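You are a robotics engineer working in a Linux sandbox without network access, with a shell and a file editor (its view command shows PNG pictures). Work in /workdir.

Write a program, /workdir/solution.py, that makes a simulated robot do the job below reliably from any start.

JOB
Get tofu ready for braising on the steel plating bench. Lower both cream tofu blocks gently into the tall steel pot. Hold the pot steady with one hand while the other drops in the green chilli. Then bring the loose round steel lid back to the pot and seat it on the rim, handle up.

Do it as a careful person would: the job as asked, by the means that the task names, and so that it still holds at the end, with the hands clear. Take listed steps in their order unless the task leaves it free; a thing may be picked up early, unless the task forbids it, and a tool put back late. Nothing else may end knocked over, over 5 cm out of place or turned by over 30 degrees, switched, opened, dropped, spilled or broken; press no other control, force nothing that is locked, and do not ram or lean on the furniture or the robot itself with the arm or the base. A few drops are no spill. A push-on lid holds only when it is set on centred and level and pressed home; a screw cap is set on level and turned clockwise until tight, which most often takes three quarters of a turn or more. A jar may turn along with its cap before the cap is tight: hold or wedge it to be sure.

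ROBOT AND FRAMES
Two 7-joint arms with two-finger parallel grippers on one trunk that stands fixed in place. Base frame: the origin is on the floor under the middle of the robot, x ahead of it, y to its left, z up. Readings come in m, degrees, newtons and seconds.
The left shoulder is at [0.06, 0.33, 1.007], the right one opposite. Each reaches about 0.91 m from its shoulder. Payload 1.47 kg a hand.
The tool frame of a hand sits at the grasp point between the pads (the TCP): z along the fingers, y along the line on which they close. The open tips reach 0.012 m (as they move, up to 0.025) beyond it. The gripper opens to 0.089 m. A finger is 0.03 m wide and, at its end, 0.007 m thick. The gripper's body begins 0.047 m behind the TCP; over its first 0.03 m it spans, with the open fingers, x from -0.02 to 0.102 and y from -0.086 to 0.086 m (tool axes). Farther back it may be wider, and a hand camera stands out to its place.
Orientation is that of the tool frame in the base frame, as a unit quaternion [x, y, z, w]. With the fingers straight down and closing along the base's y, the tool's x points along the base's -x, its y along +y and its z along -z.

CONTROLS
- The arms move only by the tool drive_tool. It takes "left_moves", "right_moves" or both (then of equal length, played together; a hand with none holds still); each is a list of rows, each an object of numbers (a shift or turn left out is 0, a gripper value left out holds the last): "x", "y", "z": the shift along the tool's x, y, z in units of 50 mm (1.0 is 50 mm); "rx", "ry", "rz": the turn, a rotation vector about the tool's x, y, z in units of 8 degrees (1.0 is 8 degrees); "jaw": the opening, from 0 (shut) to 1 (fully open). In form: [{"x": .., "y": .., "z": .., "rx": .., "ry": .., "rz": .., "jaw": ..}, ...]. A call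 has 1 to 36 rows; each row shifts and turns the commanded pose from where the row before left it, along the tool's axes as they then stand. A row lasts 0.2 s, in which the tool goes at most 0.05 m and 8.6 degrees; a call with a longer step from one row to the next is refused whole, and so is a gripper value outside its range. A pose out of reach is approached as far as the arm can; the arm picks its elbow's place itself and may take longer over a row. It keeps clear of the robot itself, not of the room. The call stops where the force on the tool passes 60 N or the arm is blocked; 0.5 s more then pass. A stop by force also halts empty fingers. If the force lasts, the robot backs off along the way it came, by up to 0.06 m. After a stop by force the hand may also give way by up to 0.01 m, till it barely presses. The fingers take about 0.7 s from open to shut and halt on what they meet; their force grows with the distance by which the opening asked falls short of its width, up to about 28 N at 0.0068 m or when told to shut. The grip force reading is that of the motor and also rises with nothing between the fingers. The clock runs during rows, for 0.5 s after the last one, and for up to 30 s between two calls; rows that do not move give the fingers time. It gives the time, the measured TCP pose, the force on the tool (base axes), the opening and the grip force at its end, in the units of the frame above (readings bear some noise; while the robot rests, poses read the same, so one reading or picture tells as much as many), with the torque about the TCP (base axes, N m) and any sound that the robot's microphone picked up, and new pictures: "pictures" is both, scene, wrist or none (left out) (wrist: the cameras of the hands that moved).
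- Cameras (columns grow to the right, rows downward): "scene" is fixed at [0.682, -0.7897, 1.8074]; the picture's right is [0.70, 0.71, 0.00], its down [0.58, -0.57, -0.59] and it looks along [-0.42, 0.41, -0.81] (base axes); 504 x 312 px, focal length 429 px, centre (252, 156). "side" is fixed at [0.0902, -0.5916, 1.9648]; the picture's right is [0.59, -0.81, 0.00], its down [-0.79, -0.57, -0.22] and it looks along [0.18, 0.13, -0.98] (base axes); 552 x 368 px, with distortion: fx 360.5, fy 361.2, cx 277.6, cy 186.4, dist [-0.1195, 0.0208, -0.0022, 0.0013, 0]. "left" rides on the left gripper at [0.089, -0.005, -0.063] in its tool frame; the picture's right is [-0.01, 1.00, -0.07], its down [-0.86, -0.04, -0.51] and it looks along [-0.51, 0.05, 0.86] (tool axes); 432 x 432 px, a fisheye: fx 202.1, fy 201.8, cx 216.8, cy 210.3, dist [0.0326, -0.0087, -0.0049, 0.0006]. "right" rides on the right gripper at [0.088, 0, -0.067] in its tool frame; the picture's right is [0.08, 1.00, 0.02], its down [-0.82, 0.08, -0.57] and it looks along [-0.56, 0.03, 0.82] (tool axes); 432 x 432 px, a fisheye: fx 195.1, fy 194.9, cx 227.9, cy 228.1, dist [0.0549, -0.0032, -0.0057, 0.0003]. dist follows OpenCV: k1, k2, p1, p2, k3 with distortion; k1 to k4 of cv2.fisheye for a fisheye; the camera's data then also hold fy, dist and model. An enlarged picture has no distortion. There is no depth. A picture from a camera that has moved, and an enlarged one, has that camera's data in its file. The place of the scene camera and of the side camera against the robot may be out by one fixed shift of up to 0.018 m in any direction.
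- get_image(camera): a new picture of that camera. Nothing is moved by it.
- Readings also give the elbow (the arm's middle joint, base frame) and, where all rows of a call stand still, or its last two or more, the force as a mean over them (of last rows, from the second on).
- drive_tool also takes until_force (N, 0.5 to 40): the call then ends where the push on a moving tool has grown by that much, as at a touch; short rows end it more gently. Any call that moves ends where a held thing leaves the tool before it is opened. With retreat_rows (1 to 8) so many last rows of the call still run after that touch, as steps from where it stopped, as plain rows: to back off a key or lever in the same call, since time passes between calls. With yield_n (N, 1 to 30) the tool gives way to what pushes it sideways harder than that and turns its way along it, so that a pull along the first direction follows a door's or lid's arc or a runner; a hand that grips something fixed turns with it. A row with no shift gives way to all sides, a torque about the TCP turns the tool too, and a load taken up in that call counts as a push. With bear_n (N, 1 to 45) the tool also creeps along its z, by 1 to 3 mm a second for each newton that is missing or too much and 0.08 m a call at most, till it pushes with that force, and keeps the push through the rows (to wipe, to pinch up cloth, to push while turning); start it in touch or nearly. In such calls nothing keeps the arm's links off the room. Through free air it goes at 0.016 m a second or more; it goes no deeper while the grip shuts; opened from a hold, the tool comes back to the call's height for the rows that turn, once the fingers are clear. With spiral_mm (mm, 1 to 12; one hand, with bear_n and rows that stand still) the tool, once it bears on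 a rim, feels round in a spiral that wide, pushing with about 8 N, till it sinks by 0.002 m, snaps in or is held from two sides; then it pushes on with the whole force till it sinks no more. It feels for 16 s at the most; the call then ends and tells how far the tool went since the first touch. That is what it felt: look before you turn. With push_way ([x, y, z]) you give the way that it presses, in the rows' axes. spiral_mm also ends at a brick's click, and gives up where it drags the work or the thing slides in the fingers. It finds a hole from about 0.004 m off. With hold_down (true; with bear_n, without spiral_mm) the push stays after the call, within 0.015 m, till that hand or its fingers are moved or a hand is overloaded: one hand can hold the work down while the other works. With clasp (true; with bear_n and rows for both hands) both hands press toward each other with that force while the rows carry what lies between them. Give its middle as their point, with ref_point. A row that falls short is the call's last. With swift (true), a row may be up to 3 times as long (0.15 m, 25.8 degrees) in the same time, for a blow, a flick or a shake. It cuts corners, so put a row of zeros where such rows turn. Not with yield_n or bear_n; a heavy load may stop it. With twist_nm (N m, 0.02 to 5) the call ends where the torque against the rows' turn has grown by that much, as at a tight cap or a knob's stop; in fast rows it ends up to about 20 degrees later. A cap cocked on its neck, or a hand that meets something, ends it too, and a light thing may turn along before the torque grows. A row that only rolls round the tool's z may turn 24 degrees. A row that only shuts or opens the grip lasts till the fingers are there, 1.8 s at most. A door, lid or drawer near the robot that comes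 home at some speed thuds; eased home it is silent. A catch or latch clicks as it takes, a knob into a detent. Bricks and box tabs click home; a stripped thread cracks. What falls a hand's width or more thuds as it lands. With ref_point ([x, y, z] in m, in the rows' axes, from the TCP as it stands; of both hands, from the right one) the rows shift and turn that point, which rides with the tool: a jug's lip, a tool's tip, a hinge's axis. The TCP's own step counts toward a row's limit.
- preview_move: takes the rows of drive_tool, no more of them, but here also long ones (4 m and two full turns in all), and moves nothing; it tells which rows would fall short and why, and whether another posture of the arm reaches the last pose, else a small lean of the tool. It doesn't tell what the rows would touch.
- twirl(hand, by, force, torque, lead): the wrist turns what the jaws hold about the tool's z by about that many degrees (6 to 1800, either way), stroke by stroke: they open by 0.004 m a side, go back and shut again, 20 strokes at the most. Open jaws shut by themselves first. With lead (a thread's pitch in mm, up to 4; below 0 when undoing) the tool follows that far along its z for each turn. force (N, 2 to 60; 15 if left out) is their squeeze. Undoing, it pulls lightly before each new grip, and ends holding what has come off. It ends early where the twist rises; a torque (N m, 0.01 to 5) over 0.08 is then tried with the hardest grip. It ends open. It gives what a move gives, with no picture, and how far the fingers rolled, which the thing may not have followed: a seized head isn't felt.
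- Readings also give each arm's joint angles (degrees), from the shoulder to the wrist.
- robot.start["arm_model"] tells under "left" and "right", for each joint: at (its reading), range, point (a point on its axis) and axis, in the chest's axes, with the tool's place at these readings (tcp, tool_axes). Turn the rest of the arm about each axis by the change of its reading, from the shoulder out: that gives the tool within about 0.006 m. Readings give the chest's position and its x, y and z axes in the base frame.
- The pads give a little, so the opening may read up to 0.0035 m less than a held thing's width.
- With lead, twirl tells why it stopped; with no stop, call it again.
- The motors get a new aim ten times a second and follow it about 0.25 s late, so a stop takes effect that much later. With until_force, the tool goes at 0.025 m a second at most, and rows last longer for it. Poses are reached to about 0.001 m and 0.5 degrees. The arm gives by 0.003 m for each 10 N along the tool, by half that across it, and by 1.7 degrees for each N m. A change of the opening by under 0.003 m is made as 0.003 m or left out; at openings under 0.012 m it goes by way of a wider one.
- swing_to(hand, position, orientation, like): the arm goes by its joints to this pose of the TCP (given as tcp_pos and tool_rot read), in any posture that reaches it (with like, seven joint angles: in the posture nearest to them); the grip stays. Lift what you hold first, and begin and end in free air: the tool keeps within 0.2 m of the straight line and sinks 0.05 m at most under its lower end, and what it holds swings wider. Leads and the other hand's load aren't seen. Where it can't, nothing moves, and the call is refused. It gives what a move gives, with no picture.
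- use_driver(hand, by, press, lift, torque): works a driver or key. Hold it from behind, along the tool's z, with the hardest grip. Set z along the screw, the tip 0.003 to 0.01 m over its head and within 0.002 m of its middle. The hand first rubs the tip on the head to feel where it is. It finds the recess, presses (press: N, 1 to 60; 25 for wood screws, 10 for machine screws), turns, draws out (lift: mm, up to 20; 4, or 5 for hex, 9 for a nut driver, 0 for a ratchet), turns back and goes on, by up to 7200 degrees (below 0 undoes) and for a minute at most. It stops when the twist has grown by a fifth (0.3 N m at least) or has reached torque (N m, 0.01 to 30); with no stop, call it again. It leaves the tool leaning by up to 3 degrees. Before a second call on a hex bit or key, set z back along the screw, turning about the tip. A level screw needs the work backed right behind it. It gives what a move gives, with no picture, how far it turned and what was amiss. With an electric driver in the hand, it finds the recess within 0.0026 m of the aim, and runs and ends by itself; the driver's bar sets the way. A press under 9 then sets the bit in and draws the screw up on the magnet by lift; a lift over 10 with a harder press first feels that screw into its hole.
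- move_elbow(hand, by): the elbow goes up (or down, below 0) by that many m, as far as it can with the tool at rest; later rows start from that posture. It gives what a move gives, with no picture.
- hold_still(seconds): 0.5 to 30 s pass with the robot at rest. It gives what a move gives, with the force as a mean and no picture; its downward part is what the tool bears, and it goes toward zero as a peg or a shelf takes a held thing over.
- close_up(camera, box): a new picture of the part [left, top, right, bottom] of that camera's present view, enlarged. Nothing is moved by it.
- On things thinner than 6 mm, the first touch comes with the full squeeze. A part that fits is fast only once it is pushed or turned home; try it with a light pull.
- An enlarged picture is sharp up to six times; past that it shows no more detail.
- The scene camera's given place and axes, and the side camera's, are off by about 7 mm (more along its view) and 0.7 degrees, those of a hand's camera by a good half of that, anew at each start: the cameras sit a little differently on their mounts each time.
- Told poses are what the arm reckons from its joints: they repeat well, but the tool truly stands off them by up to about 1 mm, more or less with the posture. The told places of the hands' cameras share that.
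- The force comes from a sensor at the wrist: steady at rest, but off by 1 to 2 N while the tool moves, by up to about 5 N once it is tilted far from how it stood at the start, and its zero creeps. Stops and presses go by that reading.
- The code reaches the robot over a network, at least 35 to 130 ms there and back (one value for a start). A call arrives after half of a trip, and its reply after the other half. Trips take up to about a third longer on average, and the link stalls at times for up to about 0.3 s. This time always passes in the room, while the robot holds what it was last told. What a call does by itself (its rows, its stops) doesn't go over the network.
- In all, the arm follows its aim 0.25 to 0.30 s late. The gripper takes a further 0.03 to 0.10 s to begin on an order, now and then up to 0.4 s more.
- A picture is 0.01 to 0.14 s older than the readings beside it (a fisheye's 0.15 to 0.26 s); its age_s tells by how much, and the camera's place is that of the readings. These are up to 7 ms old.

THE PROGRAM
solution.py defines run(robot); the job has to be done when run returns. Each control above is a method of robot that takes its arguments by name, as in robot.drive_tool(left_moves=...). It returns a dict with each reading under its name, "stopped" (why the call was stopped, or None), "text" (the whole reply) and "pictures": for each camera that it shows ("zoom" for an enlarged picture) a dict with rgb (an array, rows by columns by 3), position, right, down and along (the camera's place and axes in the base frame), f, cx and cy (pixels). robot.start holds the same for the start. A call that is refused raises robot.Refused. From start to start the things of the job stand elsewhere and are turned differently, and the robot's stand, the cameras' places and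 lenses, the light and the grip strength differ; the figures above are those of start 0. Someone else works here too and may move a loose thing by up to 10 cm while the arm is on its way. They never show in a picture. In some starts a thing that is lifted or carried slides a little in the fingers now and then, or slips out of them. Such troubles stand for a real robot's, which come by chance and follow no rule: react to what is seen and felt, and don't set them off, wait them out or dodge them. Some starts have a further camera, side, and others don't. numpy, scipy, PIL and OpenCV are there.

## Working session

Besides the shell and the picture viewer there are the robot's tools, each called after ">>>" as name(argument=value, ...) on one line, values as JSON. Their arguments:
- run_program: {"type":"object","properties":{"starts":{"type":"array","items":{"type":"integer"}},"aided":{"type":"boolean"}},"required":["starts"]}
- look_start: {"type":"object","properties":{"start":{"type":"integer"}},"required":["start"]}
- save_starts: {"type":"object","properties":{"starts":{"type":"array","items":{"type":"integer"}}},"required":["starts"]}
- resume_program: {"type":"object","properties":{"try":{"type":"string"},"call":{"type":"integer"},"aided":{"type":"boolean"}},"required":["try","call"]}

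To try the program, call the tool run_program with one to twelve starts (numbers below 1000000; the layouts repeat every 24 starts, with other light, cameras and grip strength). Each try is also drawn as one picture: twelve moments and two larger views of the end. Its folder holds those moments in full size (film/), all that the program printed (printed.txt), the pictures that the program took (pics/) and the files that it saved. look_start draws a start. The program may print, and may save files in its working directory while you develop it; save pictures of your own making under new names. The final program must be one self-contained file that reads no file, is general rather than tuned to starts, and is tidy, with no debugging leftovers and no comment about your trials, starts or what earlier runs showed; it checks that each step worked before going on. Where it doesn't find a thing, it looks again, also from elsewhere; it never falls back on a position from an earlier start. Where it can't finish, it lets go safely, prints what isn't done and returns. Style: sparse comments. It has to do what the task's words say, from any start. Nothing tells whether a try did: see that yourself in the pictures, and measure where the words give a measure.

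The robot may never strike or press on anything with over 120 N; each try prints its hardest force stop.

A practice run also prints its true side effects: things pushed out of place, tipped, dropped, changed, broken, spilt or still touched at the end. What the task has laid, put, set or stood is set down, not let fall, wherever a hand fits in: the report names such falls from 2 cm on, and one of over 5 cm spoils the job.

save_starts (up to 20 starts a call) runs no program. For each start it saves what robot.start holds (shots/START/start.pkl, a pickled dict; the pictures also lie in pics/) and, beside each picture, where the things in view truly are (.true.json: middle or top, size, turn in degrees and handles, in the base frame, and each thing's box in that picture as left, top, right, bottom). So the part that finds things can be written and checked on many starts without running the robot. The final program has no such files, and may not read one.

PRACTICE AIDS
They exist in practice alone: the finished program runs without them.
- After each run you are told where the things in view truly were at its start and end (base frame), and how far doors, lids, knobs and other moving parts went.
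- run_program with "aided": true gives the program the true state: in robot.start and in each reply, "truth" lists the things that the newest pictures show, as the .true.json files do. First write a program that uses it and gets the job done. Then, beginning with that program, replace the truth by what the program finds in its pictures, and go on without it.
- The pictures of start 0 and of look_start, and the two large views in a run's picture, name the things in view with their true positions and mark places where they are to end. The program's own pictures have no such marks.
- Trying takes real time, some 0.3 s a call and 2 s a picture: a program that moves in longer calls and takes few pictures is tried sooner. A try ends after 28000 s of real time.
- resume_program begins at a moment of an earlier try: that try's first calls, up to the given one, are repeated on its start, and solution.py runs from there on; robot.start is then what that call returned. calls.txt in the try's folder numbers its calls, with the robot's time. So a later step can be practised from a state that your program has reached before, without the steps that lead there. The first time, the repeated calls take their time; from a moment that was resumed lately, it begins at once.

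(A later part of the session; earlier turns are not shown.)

View /workdir/runs/088_start16/strip.png

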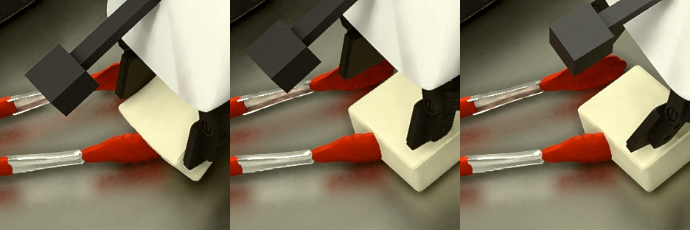

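```bash
cd /workdir; wc -l src/*.py; cat src/72_tongs.py
```

```text
  142 src/10_base.py
  136 src/15_hand.py
  166 src/20_view.py
  207 src/30_things.py
  170 src/40_find.py
  229 src/50_arm.py
  234 src/60_room.py
  134 src/70_grips.py
  192 src/72_tongs.py
  151 src/74_tofu.py
  148 src/76_chilli.py
   45 src/78_lid.py
   16 src/90_run.py
 1970 total

# ---------------------------------------------------------------- a block that is caught on the tongs

def skewer(tongs, block):
    """Of the arm that lies deepest in the block: how deep, its side, and where along it the block begins and ends."""
    x = np.arange(0.05, Tongs.LENGTH + 0.001, 0.002)
    depths = {side: -block.distance(tongs.place(Tongs.arm(x, side))) for side in (1, -1)}
    side = max(depths, key=lambda s: depths[s].max())
    deepest = depths[side].max()
    return deepest, side, *x[depths[side] > min(deepest, 0) - 0.002][[0, -1]]


def tongs_grips(room, side, entry):
    x, tilt = choices(np.arange(0.095, min(entry, Tongs.PADDLE) - 0.02, 0.006), [0, 10, 20, 30, 40])
    R = pointing_down(azimuth(Tongs.arm(0, side) - Tongs.arm(1, side)), tilt)
    poses = fingertips(Tongs.arm(x, side) * [1, 1, 0] + np.outer(low_tips(tilt), UP), R, 0.004)
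    return grips(room.near, room.tongs, poses, 10 * np.abs(x - 0.155) + np.abs(tilt - 10) / 40, 0.004, (0.018, 0.010))


def nudge_tongs(room, block):
    """Swings the tongs' tips a little away from a block that only touches them."""
    tongs, arm = room.tongs, room.near
    _, side, entry, _ = skewer(tongs, block)
    away = np.sign(Tongs.arm(entry, side)[1] - tongs.local(block.foot)[1])
    grip, = few(tongs_grips(room, side, entry), 1, "take the tongs")
    swung = tongs.pose @ frame(R=turn(away * 0.12 * UP)) @ inv(tongs.pose) @ grip.pose
    pick(room, tongs, grip)
    arm.move(raised(swung, 0.002), 0.004)
    let_go(arm, grip.opening)


def draw_off_tip(room, block):
    """Slides the held block away from the tongs' tip, if that pokes into it."""
    tongs, arm = room.tongs, room.near
    if tongs and skewer(tongs, block)[0] > -0.005:
        drawn = frame(0.015 * tongs.axes[:, 0]) @ arm.pose
        if arm.hand_room(drawn[None], arm.gap, arm.obstacles())[0] > 0:
            arm.move(drawn, 0.004)


def hinge_grips():
    """Poses in the tongs' frame that clamp both arms from the side, just ahead of the hinge."""
    way, up = choices([-90, -75, -60, -45, 45, 60, 75, 90], [1, -1])
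    z, y = heading(way), np.outer(up, UP)
    return fingertips([0.05, 0, Tongs.MIDDLE] + 0.02 * z, np.stack([np.cross(y, z), y, z], -1), 0.018)


def stroke(hold, side):
    """Stations of the fingers in the tongs' frame, reaching below the block: six up to the arm's tip and two beyond."""
    x = np.r_[np.linspace(hold[0, 3], Tongs.LENGTH + 0.022, 6), Tongs.LENGTH + 0.043, Tongs.LENGTH + 0.063]
    return frame(Tongs.arm(x, side) - Tongs.arm(x[0], side) - 0.016 * UP) @ hold


def above_bench(room, poses):
    lowest = carried(poses, hand_points(0.01)[:60])[..., 2].min(-1)
    return raised(poses, np.maximum(room.height + 0.004 - lowest, 0)[:, None])


def plan_strip(room, block, grip, side):
    """Where to hold the tongs, tips down over a free place, so that both hands can work on them.

    Gives the cost, the near hand's pose there and its stroke, and the far hand's pose.
    """
    near, far, tongs = room.near, room.far, room.tongs
    hold = inv(tongs.pose) @ grip.pose
    way = stroke(hold, side)
    load = tongs.local(np.vstack([tongs.body(), block.body()]))
    clamps = hinge_grips()
    apart = np.min([ArmShape(pose, 0.02, []).distance(carried(clamps, hand_points(0.04))) for pose in (hold, way[0])], (0, 2))
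    clamps, crowding = clamps[apart > 0.002], tight(apart[apart > 0.002], 0.002, 0.02)

    pitched = frame(R=turn(np.outer(np.radians([16, 22]), [0, 1, 0]))) @ frame(-Tongs.arm(Tongs.LENGTH, side))
    pitched[:, 2, 3] += np.maximum(0.024, 0.003 - carried(pitched, load)[..., 2].min(1))
    spots = room.spots(block.foot, 0.35, 0.04, [block, tongs])
    k, yaw, pitch = choices(np.arange(len(spots)), tongs.yaw + np.arange(-120, 121, 15), [0, 1])
    poses = frame(spots[k], turn(np.outer(np.radians(yaw), UP))) @ pitched[pitch]
    ends = above_bench(room, poses @ way[-1])
    landing = np.min([room.free(spots[k] + ahead * heading(yaw), [block]) for ahead in (0.07, 0.10)], axis=0)
    passing = np.min([room.chilli.distance(spots[k] - back * heading(yaw)) for back in (0, 0.04, 0.08)], axis=0)
    inside = (spots[k] - 0.16 * heading(yaw)) @ room.bench.inward - room.bench.edge
    stretch = norm(poses[:, :3, 3] - far.chain.shoulder)
    cost = (tight(landing, 0.04, 0.09) + tight(passing, 0.04, 0.075) + 30 * np.clip(0.04 - inside, 0, 0.08)
            + tight(0.9 - stretch, 0, 0.25) + norm(spots[k] - block.foot) + np.abs(yaw - tongs.yaw) / 300 + 0.1 * pitch)
    fixed = [thing for thing in room.things() if thing not in (block, tongs)]

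    def clamp_costs(some, obstacles):
        options = (poses[some, None] @ clamps).reshape(-1, 4, 4)
        reach = norm(options[:, :3, 3] - 0.247 * options[:, :3, 2] - far.chain.shoulder)
        costs = in_turn(lambda i: np.where(reach[i] < 0.7, 0, np.inf),
                        lambda i: far.penalty(options[i], 0.04, obstacles, 0.02))(np.arange(len(options)))
        return costs.reshape(len(some), -1) + crowding

    found = ranked(cost, in_turn(lambda some: near.penalty(ends[some], 0.03, fixed),
                                 lambda some: near.penalty(poses[some] @ hold, 0.03, fixed, load=carried(inv(hold), load)),
                                 lambda some: clamp_costs(some, fixed).min(1, initial=np.inf)), 60)
    plans = []
    for total, best in itertools.islice(found, 12):
        start, path = poses[best] @ hold, above_bench(room, poses[best] @ way)
        costs = clamp_costs([best], fixed + [near.shape(pose, 0.02) for pose in (start, path[0], path[-1])])[0]
        if np.isfinite(costs.min()):
            plans.append((total + costs.min(), start, path, poses[best] @ clamps[costs.argmin()]))
        if len(plans) == 3:
            break
    return min(plans, key=lambda plan: plan[0], default=None)


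def push_off(arm, path, doubtful):
    """Pushes the block off the arm; False if it holds fast. One that may not pass the paddle is pushed by feel.

    The stroke is brisk, since tofu stretches under a slow push. Short jerks follow if a corner still clings.
    """
    rest = arm.read("ft_force")
    strokes = [[1, 2, 3, 4, 5], [5], [4, 6], [6], [5, 7], [7], [5, 7], [7]]
    with contextlib.suppress(Trouble):
        arm.move(path[0])
        if doubtful and arm.follow(path[strokes.pop(0)], until_force=22):
            return False
        for stations in strokes:
            with contextlib.suppress(Dropped):
                arm.follow(path[stations])
            push = norm(arm.read("ft_force") - rest)
            if not 2.5 < push < 42:
                return push <= 2.5
    return False


def regrip(arm, hold):
    """Takes the tongs' arm again at hold, coming from its tip or else from above."""
    for way_back in ([hold], [raised(arm.pose, 0.04), raised(hold, 0.04), raised(hold, -0.008)], [raised(hold, -0.02)]):
        with contextlib.suppress(Trouble):
            if not any(arm.feel(pose, 4) for pose in way_back):
                arm.jaw(0.0)
                if arm.grips_something():
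                    return True
                arm.jaw(0.036)
    return False


def strip(room, block, home):
    """Slides a block off the tongs' arm while the other hand holds the hinge, and puts the tongs back."""
    near, far, tongs = room.near, room.far, room.tongs
    _, side, entry, end = skewer(tongs, block)
    plans = ((grip, plan_strip(room, block, grip, side)) for grip in itertools.islice(tongs_grips(room, side, entry), 3))
    grip, (_, hold, path, clamp) = few(((grip, plan) for grip, plan in plans if plan), 1, "free the block from the tongs")[0]
    back = replace(grip, pose=home @ inv(tongs.pose) @ grip.pose)

    pick(room, tongs, grip)
    alone = near.held, near.load
    near.take(tongs, block)
    laden = near.held, near.load
    lift(near)
    near.travel(raised(hold, 0.035), step=0.015)
    near.move(hold, 0.006)
    near.check_grip()
    far.travel(clamp @ frame(-0.06 * UP), gap=0.055)
    far.feel(clamp, 5)
    far.jaw(0.0)
    if not far.grips_something():
        raise Trouble("the fingers missed the tongs' hinge")
    near.leave()
    near.jaw(0.010)
    freed = push_off(near, path, end < Tongs.PADDLE)
    if freed:
        block.foot = at_height(near.pose[:3, 3] - 0.08 * hold[:3, 0], room.height)
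    else:
        with contextlib.suppress(Trouble):
            near.move(path[1], 0.008)
    near.jaw(0.036)
    if not regrip(near, hold):
        far.feel(raised(clamp, -0.05), 6)
        raise Trouble("the fingers missed the tongs")
    (near.held, near.load), near.origin = alone if freed else laden, back
    far.withdraw(0.055)
    lift(near)
    set_down(near, [back.pose], back.opening, 3)


def restore_tongs(room, home):
    tongs = room.tongs
    for _ in range(4):
        with recovering(room):
            room.locate(tongs)
            if norm(tongs.body() - carried(home, tongs.local(tongs.body()))).mean() < 0.03:
                return
            options = heapq.merge(*[tongs_grips(room, side, Tongs.LENGTH) for side in (1, -1)], key=lambda grip: grip.cost)
            grip, = few(options, 1, "take the tongs")
            back = home @ inv(tongs.pose) @ grip.pose
            pick(room, tongs, grip)
            lift(room.near)
            set_down(room.near, [back], grip.opening, 3)
    print("The tongs aren't back in their place.")
```

```bash
cd /workdir; cat src/74_tofu.py src/70_grips.py src/90_run.py
```

```text
# ---------------------------------------------------------------- the tofu

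SQUEEZES = np.arange(0.0035, 0.013, 0.001)
POT_TILT, POT_OFFSET = 10, 0.022


def tipping_grips(block):
    """Slanted grips on a flat block's width, from which it can be turned onto its end."""
    yaw, tilt, ahead = choices([0, 180], [50, 45, 55, 40, -30, -22], [0.002, -0.007, 0.011])
    tips = (np.sign(tilt) * ahead)[:, None] * heading(yaw) + np.outer(low_tips(tilt), UP)
    width = block.size[1] * block.scale
    return fingertips(tips, pointing_down(yaw, tilt), width), 30 * np.abs(ahead - 0.002) + 0.4 * (tilt < 0), width


def plain_grips(block, lengthwise):
    yaw, tilt, roll, ahead = choices([90 * lengthwise, 180 + 90 * lengthwise], [0, 15, 30, -15], [0, 10, -10],
                                     [0, 0.01, -0.01, 0.02, -0.02])
    width = block.size[0 if lengthwise else 1] * block.scale
    tips = ahead[:, None] * heading(yaw) + np.outer(low_tips(tilt, roll, width + 0.014), UP)
    cost = 40 * np.abs(ahead) + np.abs(tilt) / 100 + np.abs(roll) / 15 + 0.2 * lengthwise
    return fingertips(tips, pointing_down(yaw, tilt, roll), width), cost, width


def top_grips(block):
    """Grips on the top of an upright block's thin sides."""
    yaw = np.array([0, 180])
    width = block.size[1] * block.scale
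    tips = -0.006 * (block.size == Block.ON_END) * heading(yaw) + (block.size[2] * block.scale - 0.019) * UP
    return fingertips(tips, pointing_down(yaw, POT_TILT), width), np.zeros(2), width


def plan_place(room, block, grip, size):
    """The best places to put the block down in that attitude, such that its next grip fits there."""
    arm, obstacles = room.near, room.near.obstacles(block)
    hold = inv(block.pose) @ grip.pose
    if size != block.size:
        upright = turn(np.pi / 2 * UP) @ turn([0, np.copysign(np.pi / 2, hold[0, 2]), 0])
        hold = frame(size[2] * block.scale / 2 * UP, upright) @ frame(-block.size[2] * block.scale / 2 * UP) @ hold
    after = replace(block, size=size)
    nexts, next_costs, width = tipping_grips(after) if size == Block.FLAT else top_grips(after)
    nexts = nexts[next_costs == 0][::2] if size == Block.FLAT else nexts
    spots = room.spots(block.foot, 0.35, 0.05, [block])
    k, yaw = choices(np.arange(len(spots)), np.arange(0, 360, 15))
    stands = frame(spots[k], turn(np.outer(np.radians(yaw), UP)))
    poses = stands @ hold
    cost = (2 * norm(spots[k] - block.foot) + tight(room.free(spots[k], [block]), 0.05, 0.08)
            + np.abs(wrap(azimuth(poses[:, :3, 1]) - azimuth(grip.pose[:3, 1]))) / 300)
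    found = ranked(cost, in_turn(
        lambda some: arm.penalty(poses[some], grip.opening, obstacles),
        lambda some: np.min([arm.penalty(stands[some] @ pose, width + 0.014, obstacles) for pose in nexts], axis=0)))
    found = list(itertools.islice(found, 30))[::5]
    afters = [replace(after, foot=spots[k[best]], yaw=yaw[best]) for _, best in found]
    return found and (grip.cost + found[0][0], grip, [after.pose @ hold for after in afters], afters)


def rearrange(room, block, reluctance):
    """Stands a flat block on its end or, where the hand has no room for that, moves it to a better place."""
    arm, plans = room.near, []
    flat = block.size == Block.FLAT
    if flat:
        for grip in itertools.islice(grips(arm, block, *tipping_grips(block)), 4):
            plans += filter(None, [plan_place(room, block, grip, Block.ON_END)])
            if plans and plans[-1][0] < grip.cost + 1:
                break
    if not plans or min(plan[0] for plan in plans) > reluctance:
        families = [plain_grips(block, False), plain_grips(block, True)]
        options = heapq.merge(*[grips(arm, block, *family) for family in families], key=lambda grip: grip.cost)
        moves = filter(None, (plan_place(room, block, grip, block.size) for grip in itertools.islice(options, 3)))
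        plans += [(cost + reluctance - 1, *rest) for cost, *rest in itertools.islice(moves, 1)]
    _, grip, poses, afters = few(sorted(plans, key=lambda plan: plan[0]), 1, "take the tofu")[0]
    pick(room, block, grip, grip.width - SQUEEZES)
    draw_off_tip(room, block)
    lift(arm)
    block.become(afters[set_down(arm, poses, grip.opening)])


def lower(room, block, taken):
    """Lowers an upright block onto the pot's floor, away from the places already taken."""
    arm, pot = room.near, room.pot
    grip, = few(grips(arm, block, *top_grips(block)), 1, "take the tofu")
    pick(room, block, grip, grip.width - SQUEEZES)
    lift(arm)
    blocked = []

    def plan():
        yaw = np.arange(0, 360, 10)
        poses = frame(pot.rim + POT_OFFSET * heading(yaw), pointing_down(yaw, POT_TILT))
        poses[:, 2, 3] += pot.foot[2] + Pot.FLOOR - carried(poses[0], arm.load)[:, 2].min()
        cost = arm.penalty(poses, arm.gap, arm.obstacles(pot), 0.2)
        for place in taken:
            cost = cost + tight(np.abs(wrap(yaw - azimuth(place) - pot.yaw)), 110, 200)
        for way in blocked:
            cost = cost + (np.abs(wrap(yaw - way)) < 15)
        order = np.argsort(cost if taken else cost + np.minimum(np.roll(cost, 18), 2))
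        return few(poses[order[np.isfinite(cost[order])]], 6, "reach into the pot")

    for attempt in range(3):
        pose = hover_over_pot(room, plan)
        hover = arm.pose
        arm.feel(raised(pose, -0.008), 1.5)
        arm.check_grip()
        if arm.pose[2, 3] < pose[2, 3] + 0.018 or attempt == 2:
            break
        blocked.append(azimuth(pose[:3, 0]))
        arm.move(hover, 0.02)
    if arm.pose[2, 3] > pot.rim[2] - 0.02:
        raise Trouble("the tofu doesn't go into the pot")
    let_go(arm, grip.width + 0.004, pot.rim[2] + 0.06 - arm.pose[2, 3])


def tofu_into_pot(room):
    pot, tongs, home = room.pot, room.tongs, None
    taken, tries = [], collections.Counter()

    def one_more(view):
        inside = [block for block, score in find(Block(), [view], pot.place(Pot.FLOOR * UP), 0.06) if score > 0.55]
        taken[:] = [pot.local(block.foot) for block in inside] or [pot.local(room.blocks[0].foot)]
        return len(inside) + len(room.blocks) > 2

    room.blocks.sort(key=lambda block: -tongs.distance(block.middle) if tongs else 0)
    for _ in range(24):
        block = room.blocks[0]
        with recovering(room):
            if landed_in_pot(room, block, one_more):
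                room.blocks.remove(block)
                if room.blocks:
                    continue
                return home is None or restore_tongs(room, home)
            views = room.locate(block)
            if tongs and tongs.distance(block.middle) < 0.1 and not room.spot(tongs, views, 0.06):
                room.locate(tongs)
            depth, _, entry, _ = skewer(tongs, block) if tongs else (-1, 0, 0, 0)
            caught = depth > -0.005 and entry < Tongs.TIP
            if caught and home is None:
                home = tongs.pose
            if caught and tries[block, "nudge"] < 2 * (depth < 0.006) + tries[block, "strip"]:
                tries[block, "nudge"] += 1
                nudge_tongs(room, block)
            elif caught and depth > 0:
                if tries[block, "strip"] == 3:
                    raise Hopeless("a tofu block is stuck fast on the tongs")
                strip(room, block, home)
                tries[block, "strip"] += 1
            elif block.size == Block.FLAT:
                tries[block, "move"] += 1
                rearrange(room, block, 1.0 + tries[block, "move"])
            else:
                lower(room, block, taken)
    raise Trouble("every try went wrong")


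# ---------------------------------------------------------------- picking and placing

@dataclass
class Grip:
    cost: float
    pose: np.ndarray
    width: float
    opening: float


def fingertips(tips, R, width):
    return frame(tips - tip_reach(width) * R[..., 2], R)


def low_tips(tilt, roll=0.0, opening=0.0):
    """The height of the fingertips' middle at which their lowest corner just clears the bench."""
    return 0.003 + 0.016 * np.abs(np.sin(np.radians(tilt))) + (opening / 2 + 0.007) * np.abs(np.sin(np.radians(roll)))


def grips(arm, thing, poses, cost, width, slacks=(0.014, 0.007)):
    """The grips that fit, the best first. The poses are in the thing's frame."""
    poses, obstacles = thing.pose @ poses, arm.obstacles(thing)
    cost = cost + tight(arm.hand_room(poses, width, obstacles), 0.002, 0.012)

    def with_slack(slack):
        found = ranked(cost + 80 * (slacks[0] - slack), lambda some: arm.penalty(poses[some], width + slack, obstacles))
        return (Grip(total, poses[k], width, width + slack) for total, k in found)

    return heapq.merge(*map(with_slack, slacks), key=lambda grip: grip.cost)


def pick(room, thing, grip, gaps=None, firm=3.3):
    """Takes hold of a thing after a last look; softly, if there are gaps to try."""
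    arm = room.near
    arm.origin = grip
    arm.travel(raised(grip.pose, 0.06), gap=grip.opening)
    wide, zoom = room.snap(grip.pose[:3, 3], 0.09)
    if not room.agrees(thing, [zoom], 0.6) or room.glance(wide, thing):
        raise Trouble(f"the {thing.NAME} or something near it has moved")
    arm.move(raised(grip.pose, 0.035))
    if arm.feel(grip.pose, 4) and arm.miss(grip.pose) > 0.005:
        raise Trouble(f"the fingers met something above the {thing.NAME}")
    if gaps is None:
        arm.jaw(0.0)
    else:
        arm.squeeze(gaps, firm)
    if not arm.grips_something():
        arm.jaw(grip.opening)
        raise Trouble(f"the fingers missed the {thing.NAME}")
    arm.take(thing)


def lift(arm):
    arm.move(raised(arm.pose, 0.045), 0.012)
    arm.check_grip()


def let_go(arm, opening, rise=0.06):
    arm.leave()
    arm.jaw(opening)
    arm.move(raised(arm.pose, rise), 0.02)


def set_down(arm, poses, opening, force=1.5):
    """Puts the load down at the first of the poses that the arm gets to, and gives its number."""
    k = arm.travel(*[raised(pose, 0.04) for pose in poses])
    arm.check_grip()
    arm.feel(raised(poses[k], -0.008), force)
    let_go(arm, opening)
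    return k


def clear_hands(room):
    """Takes the far hand away, and puts back what the near one holds."""
    near, far = room.near, room.far
    with contextlib.suppress(Trouble):
        if far.miss(far.rest) > 0.01:
            far.withdraw(0.045)
    with contextlib.suppress(Trouble):
        if near.held:
            set_down(near, [near.origin.pose], near.origin.opening)
    with contextlib.suppress(Trouble):
        if not near.held and near.pose[2, 3] < room.height + 0.22:
            let_go(near, near.gap + 0.004, room.height + 0.23 - near.pose[2, 3])


@contextlib.contextmanager
def recovering(room):
    try:
        yield
    except Hopeless:
        raise
    except Trouble as trouble:
        print(f"Trying again, since {trouble}.")
        clear_hands(room)
        if room.near.origin:
            room.near.failed.append(room.near.origin.pose)


def over_rim(room, pose):
    return raised(pose, room.pot.rim[2] + 0.025 - carried(pose, room.near.load)[:, 2].min())


def hover_over_pot(room, plan):
    """Brings the load over the rim above one of the planned poses, looking until the pot is surely below."""
    arm, pot = room.near, room.pot
    for _ in range(4):
        poses, before = plan(), pot.foot
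        hovers = [over_rim(room, pose) for pose in poses]
        k = arm.travel(*hovers)
        arm.check_grip()
        if not room.spot(pot, room.snap(pot.rim, 0.2), 0.13):
            room.locate(pot)
        elif norm(pot.foot - before) < 0.012:
            arm.move(frame(pot.foot - before) @ hovers[k])
            return frame(pot.foot - before) @ poses[k]
    raise Trouble("the pot keeps moving")


def landed_in_pot(room, thing, shown):
    """Whether a thing that left the hand over the pot is in it: shown by a picture, or else nowhere around it."""
    pot = room.pot
    if norm(thing.foot - pot.foot) > Pot.RADIUS + 0.02:
        return False
    room.locate(pot)
    if shown(room.snap(pot.foot, 0.1)[1]):
        return True
    try:
        room.locate(thing)
    except Lost:
        return True
    return False


def run(robot):
    room = Room(robot)
    steps = [("both tofu blocks into the pot", tofu_into_pot),
             ("the chilli into the held pot", chilli_into_pot),
             ("the lid onto the pot", lid_onto_pot)]
    try:
        room.survey()
        while steps:
            steps[0][1](room)
            steps.pop(0)
    except (Trouble, robot.Refused) as trouble:
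        print(f"Stopped, since {trouble}. Not done: {'; '.join(name for name, _ in steps)}.")
    clear_hands(room)
    with contextlib.suppress(Trouble):
        room.near.park()
```

```bash
cd /workdir; cat src/50_arm.py; cat dev/build.sh dev/m.sh; cat dev/x_rec.py dev/x_var.py dev/x_a.py
```

```text
# ---------------------------------------------------------------- moving an arm

class Arm:
    """One arm: where it may go among the things of the room, and going there."""

    def __init__(self, room, name):
        self.room, self.name = room, name
        self.chain = Chain(room.robot.start, name)
        self.held, self.load, self.origin, self.other = {}, None, None, None
        self.failed = []

    def read(self, key):
        return np.array(self.room.latest[f"{self.name}_{key}"], float)

    @property
    def pose(self):
        return frame(self.read("tcp_pos"), Rotation.from_quat(self.read("tool_rot")).as_matrix())

    @property
    def joints(self):
        return np.radians(self.read("joint angles"))

    @property
    def gap(self):
        return float(np.clip(self.read("finger_gap"), 0, 0.089))

    def take(self, *things):
        self.held = {thing: inv(self.pose) @ thing.pose for thing in things}
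        self.load = carried(inv(self.pose), np.vstack([thing.body() for thing in things]))

    def leave(self):
        """Notes that what the hand held now lies below it."""
        for thing, relative in self.held.items():
            now = self.pose @ relative
            thing.foot, thing.yaw = at_height(now[:3, 3], self.room.height), azimuth(now[:3, 0])
        self.held, self.load = {}, None

    def grips_something(self):
        return self.gap > 0.002 and self.read("finger_force") > 0.7

    def check_grip(self):
        if not self.grips_something():
            self.leave()
            raise Dropped(f"the {self.name} hand is empty")

    def shape(self, pose=None, gap=None):
        if pose is None:
            return ArmShape(self.pose, self.gap, self.chain.balls(self.joints[None])[0])
        return ArmShape(pose, gap, self.chain.balls(self.chain.solve(pose[None])[0])[0])

    def obstacles(self, *skip):
        return [thing for thing in self.room.things() if thing not in skip] + [self.other.shape()]

    def hand_room(self, poses, gap, obstacles, load=None):
        """The least distance of the hand and its load from the obstacles and the bench, at each pose."""
        local = hand_points(round(gap, 3))
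        points = carried(poses, local if load is None else np.vstack([local, load]))
        room = np.min([norm(points[..., :2] - self.chain.shoulder[:2]) - 0.09, norm(points[..., :2]) - 0.06], axis=0)
        for thing in obstacles:
            near = thing.distance(carried(poses, -0.08 * UP[None]))[:, 0] < (0.2 if load is None else 0.35)
            room[near] = np.minimum(room[near], thing.distance(points[near]))
        slim = np.r_[local[:, 2] > -0.02, np.ones(points.shape[1] - len(local), bool)]
        return (np.minimum(room, points[..., 2] - self.room.height + 0.02 * slim) - 0.002 * ~slim).min(1)

    def arm_room(self, q, obstacles):
        centres = self.chain.balls(q)[:, :-4]
        room = [thing.distance(centres) for thing in obstacles] + [centres[..., 2] - self.room.height]
        return (np.min(room, axis=0) - Chain.BALLS[:-4]).min(1)

    def penalty(self, poses, gap, obstacles, lift=0.05, load=None):
        """How awkward each pose is, together with the pose that much above it."""
        def posture(some, by):
            q, miss = self.chain.solve(raised(poses[some], by))
            return (self.chain.strain(q, miss) + tight(self.arm_room(q, obstacles), 0.008, 0.04)) / 2

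        again = sum((norm((poses - pose)[:, :3, 3]) < 0.07) & (np.abs(poses - pose).max((1, 2)) < 0.15) for pose in self.failed)
        return again + in_turn(lambda some: tight(self.hand_room(poses[some], gap, obstacles, load), 0.002, 0.02),
                               lambda some: posture(some, 0), lambda some: posture(some, lift))(np.arange(len(poses)))

    def route(self, start, joints, goal, gap, step=0.045):
        """Poses, one for each row, that lead up, across and down to goal."""
        centre, obstacles = at_height(self.chain.shoulder, 0), self.obstacles()
        a, b = start[:3, 3] - centre, goal[:3, 3] - centre
        change = Rotation.from_matrix(goal[:3, :3] @ start[:3, :3].T).as_quat()
        short = wrap(2 * np.arctan2(change[2], change[3]), 2 * np.pi)
        ends = self.hand_room(np.stack([start, goal]), gap, obstacles, self.load) - 0.003
        tops = np.r_[max(a[2], b[2]) + np.arange(0, 0.33, 0.04), (a[2] + b[2]) / 2, min(a[2], b[2])]
        shapes = [(0, 1, 0.02), (0.2, 1, 0.02), (0, 0.8, 0.02), (0.3, 0.7, 0.015), (0, 1, 0.008), (0.4, 0.6, 0.008)]
        for (first, last, margin), top, spin in itertools.product(shapes, tops, [short, short - np.copysign(2 * np.pi, short)]):
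            lean = rotvec(start[:3, :3].T @ turn(-spin * UP) @ goal[:3, :3])
            share, z, need = [], [], []
            for s0, s1, z0, z1, room in [(0, first, a[2], top, ends[0]), (first, last, top, top, margin),
                                         (last, 1, top, b[2], ends[1])]:
                n = int(np.ceil(max(np.hypot((s1 - s0) * 1.1 * norm((b - a)[:2]), z1 - z0) / step,
                                    (s1 - s0) * np.degrees(np.hypot(spin, norm(lean))) / 7.5)))
                share, z = np.r_[share, np.linspace(s0, s1, n + 1)[1:]], np.r_[z, np.linspace(z0, z1, n + 1)[1:]]
                need += [min(room, margin)] * n
            radius = norm(a[:2]) + share * (norm(b[:2]) - norm(a[:2]))
            way = heading(azimuth(a) + share * wrap(azimuth(b) - azimuth(a)))
            path = frame(centre + radius[:, None] * way + np.outer(z, UP),
                         turn(np.outer(share * spin, UP)) @ start[:3, :3] @ turn(np.outer(share, lean)))
            if (self.hand_room(path, gap, obstacles, self.load) < need).any():
                continue
            q = self.chain.track(joints, path)
            if q is not None and self.arm_room(q, obstacles).min() > 0:
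                return path
        return None

    def follow(self, path, gap=None, **options):
        """Drives through the poses; True if a touch ended it."""
        rows, last = [], self.pose
        for pose in path:
            step = inv(last) @ pose
            twist = rotvec(step[:3, :3])
            n = int(max(norm(step[:3, 3]) / 0.049, np.degrees(norm(twist)) / 8.4)) + 1
            for i in range(n):
                values = np.r_[step[:3, 3] @ turn(twist * i / n) / 0.05, np.degrees(twist) / 8] / n
                rows.append(dict(zip(("x", "y", "z", "rx", "ry", "rz"), values.tolist())))
            last = pose
        if gap is not None:
            rows[0]["jaw"] = min(gap / 0.089, 1)
        for first in range(0, len(rows), 36):
            stopped = self.room.call("drive_tool", **{f"{self.name}_moves": rows[first:first + 36]}, **options)["stopped"]
            if stopped and "left the tool" in stopped:
                self.leave()
                raise Dropped(f"the {self.name} hand lost what it held")
            if stopped and "as was asked" not in stopped:
                raise Trouble(stopped)
            if stopped:
                return True
        return False

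    def miss(self, goal):
        step = inv(self.pose) @ goal
        return norm(step[:3, 3]) + 0.1 * norm(rotvec(step[:3, :3]))

    def move(self, goal, step=0.03, **options):
        """Goes straight to goal; True if a touch ended it."""
        touched = self.follow(straight(self.pose, goal, step), **options)
        if not touched and self.miss(goal) > 0.015:
            raise Trouble(f"the {self.name} arm fell short")
        return touched

    def feel(self, goal, force):
        """Creeps toward goal; True if something pushes back before it gets there."""
        rest = self.read("ft_force")
        for _ in range(5):
            if not self.move(goal, 0.004, until_force=force):
                return False
            if norm(self.read("ft_force") - rest) > 0.6 * force:
                break
        return True

    def jaw(self, *gaps):
        self.room.call("drive_tool", **{f"{self.name}_moves": [{"jaw": min(gap / 0.089, 1)} for gap in gaps]})

    def squeeze(self, gaps, firm):
        """Tries each gap until the fingers press that firmly. They make no small steps, so they open before each."""
        for gap in gaps:
            self.jaw(min(self.gap, gap + 0.002) + 0.0045, gap)
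            if self.read("finger_force") > firm:
                return

    def swing(self, goal, joints=None):
        """Goes by the joints, as a rule into the posture with the elbow up; only for free air."""
        like = np.degrees(self.chain.solve(goal[None])[0][0] if joints is None else joints)
        try:
            self.room.call("swing_to", hand=self.name, position=goal[:3, 3].tolist(), like=like.tolist(),
                           orientation=Rotation.from_matrix(goal[:3, :3]).as_quat().tolist())
        except self.room.robot.Refused:
            return False
        return self.miss(goal) < 0.01

    def travel(self, *goals, gap=None, step=None):
        """Goes to the first of the goals to which there is a way, and gives its number."""
        step = step or (0.025 if self.held else 0.045)
        if self.miss(goals[0]) < 0.002:
            self.follow(goals[:1], gap)
            return 0
        for attempt in range(2):
            for k, goal in enumerate(goals):
                path = self.route(self.pose, self.joints, goal, max(self.gap, gap or 0), step)
                if path is not None:
                    self.follow(path, gap)
                    if self.miss(goal) < 0.008:
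                        return k
            if self.held or attempt:
                break
            self.unwind(goals[0])
        self.failed += goals
        raise Blocked(f"the {self.name} arm found no way")

    def high_poses(self, near):
        """Poses in free air above near, the most alike first."""
        inward, upright = choices(np.arange(0, 0.3, 0.04), [0, 0.5, 1])
        way = unit(at_height(near[:3, 3] - self.chain.shoulder, 0))
        poses = frame(at_height(near[:3, 3], self.room.height + 0.36) - np.outer(inward, way),
                      turn(np.outer(upright, np.cross(near[:3, 2], -UP))) @ near[:3, :3])
        found = ranked(5 * inward + upright / 2, lambda some: self.penalty(poses[some], self.gap, self.obstacles(), 0))
        return [poses[k] for _, k in found]

    def unwind(self, goal):
        """Rises into free air and there takes a posture from which goal is easy to reach."""
        here = self.pose
        top = self.room.height + 0.36
        if here[2, 3] < top - 0.03:
            lifts = raised(here, np.arange(0.02, top - here[2, 3], 0.02)[:, None])
            self.follow([*lifts[self.chain.solve(lifts)[1] < 0.001], *self.high_poses(here)[:1]] or lifts)
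        if self.pose[2, 3] < top - 0.08:
            return
        for pose in self.high_poses(goal)[:10]:
            back = self.chain.track(self.chain.solve(goal[None])[0][0], straight(goal, pose, 0.02))
            if back is not None and self.route(pose, back[-1], goal, self.gap) is not None and self.swing(pose, back[-1]):
                return

    @property
    def rest(self):
        return frame(self.chain.shoulder + [0.27, 0, 0.24], pointing_down(10 * self.chain.outward))

    def park(self):
        if self.miss(self.rest) > 0.01 and not (self.pose[2, 3] > self.room.height + 0.33 and self.swing(self.rest)):
            self.travel(self.rest)

    def withdraw(self, opening):
        self.jaw(opening)
        self.move(self.pose @ frame(-0.06 * UP), 0.015)
        self.park()

cd /workdir; cat src/*.py > solution.py
for f in "$@"; do cat dev/$f.py >> solution.py; done
python3 -m py_compile solution.py
cd /workdir/dev; k=$1; shift; A=(); B=(); i=0; for n in "$@"; do if (( i++ % 2 )); then B+=($n); else A+=($n); fi; done
python3 mock.py $k ${A[@]} > /tmp/a.txt 2>&1 & python3 mock.py $k ${B[@]} > /tmp/b.txt 2>&1; wait; cat /tmp/a.txt /tmp/b.txt | grep -v "^trouble" | sort -s -n -k1,1

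def rec_room(robot, run, k):
    r = pickle.load(open(f'/workdir/runs/{run}/rec.pkl', 'rb')); sn = r['snaps'][k]
    room = Room(robot); room.height, room.mount = sn['height'], sn['mount']
    for name, v in sn['things']:
        t = globals()[name](**v)
        if name == 'Block': room.blocks.append(t)
        else: setattr(room, name.lower(), t)
    room.bench = Bench.__new__(Bench); vars(room.bench).update(r['bench'])
    room.near, room.far = sorted((room.near, room.far), key=lambda a: norm(a.chain.shoulder - room.pot.foot))
    return room

def truth(robot, name): return [t for t in robot.get_image(camera='right')['truth'] if t['name'] == name]
def report(room, hold, end):
    near = room.near
    along = unit((end - hold)[:3, 3])
    near.jaw(0.036)
    with contextlib.suppress(Trouble): near.move(raised(near.pose, 0.08), 0.02)
    t = min(truth(room.robot, 'tofu block'), key=lambda t: norm(np.array(t['centre']) - end[:3, 3]))
    c = np.array(t['centre']); k = np.array(t['corners']); d = c - end[:3, 3]; h = unit(along * [1, 1, 0])
    _print('landed %.3f %.3f' % (d @ h, d @ np.cross(UP, h)), 'sides', (1000 * norm(k - np.roll(k, 1, 0))).round(), 'top', t['top_z'])
    R = pointing_down(azimuth(end[:3, 0]), 15)
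    with contextlib.suppress(Trouble): near.follow([frame(c + 0.25 * UP - R @ [0.088, 0, -0.065], R)])
    shot(room, c, half=0.065)
def _run(robot):
    room = Room(robot); near, far = room.near, room.far
    hold = near.pose
    r = pickle.load(open('/workdir/runs/040_start3/rec.pkl','rb'))
    end = next(path[-1] for name, q, path, _ in r['follows'] if name == 'right' and norm(path[-1][:3,3]-[0.51,-0.197,0.85]) < 0.01)
    variant(room, hold, end)
    report(room, hold, end)
P = []; V = {}
def shot(room, target, cams=('right',), half=0.045):
    robot = room.robot
    for cam in cams:
        if True: V[cam] = View(robot.get_image(camera=cam)['pictures'][cam])
        v = V[cam]; c = v.project(target); r = max(v.f[0] * half / norm(target - v.position), 20)
        c = np.clip(c, r, np.array(v.rgb.shape[1::-1]) - r)
        im = robot.close_up(camera=cam, box=[int(c[0] - r), int(c[1] - r), int(c[0] + r), int(c[1] + r)])['pictures']['zoom']['rgb']
        h, w = im.shape[:2]; im = im[:, (w - h) // 2:(w + h) // 2]
        P.append(cv2.resize(im, (230, 230))); n = len(cams)
        if len(P) % n == 0: cv2.imwrite('strip.png', np.vstack([np.hstack(P[i::n]) for i in range(n)])[..., ::-1])

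def _run(robot):
    room = Room(robot); near = room.near; F = []
    c = np.array([0.83, -0.10, 0.85]); h = near.pose
    near.squeeze([0.060], 5)
    for z, a in ((0.02, 0), (0.04, 0), (0.04, -20), (0.04, 20), (0.04, 0)):
        try: near.move(frame(h[:3, 3] + z * UP, turn(np.radians(a) * heading(95)) @ h[:3, :3]), 0.008)
        except Dropped: F.append('L')
        F.append('%s/%s' % (near.read('ft_force'), near.read('finger_force'))); shot(room, c, ('scene',), half=0.08)
    _print(*F)
```

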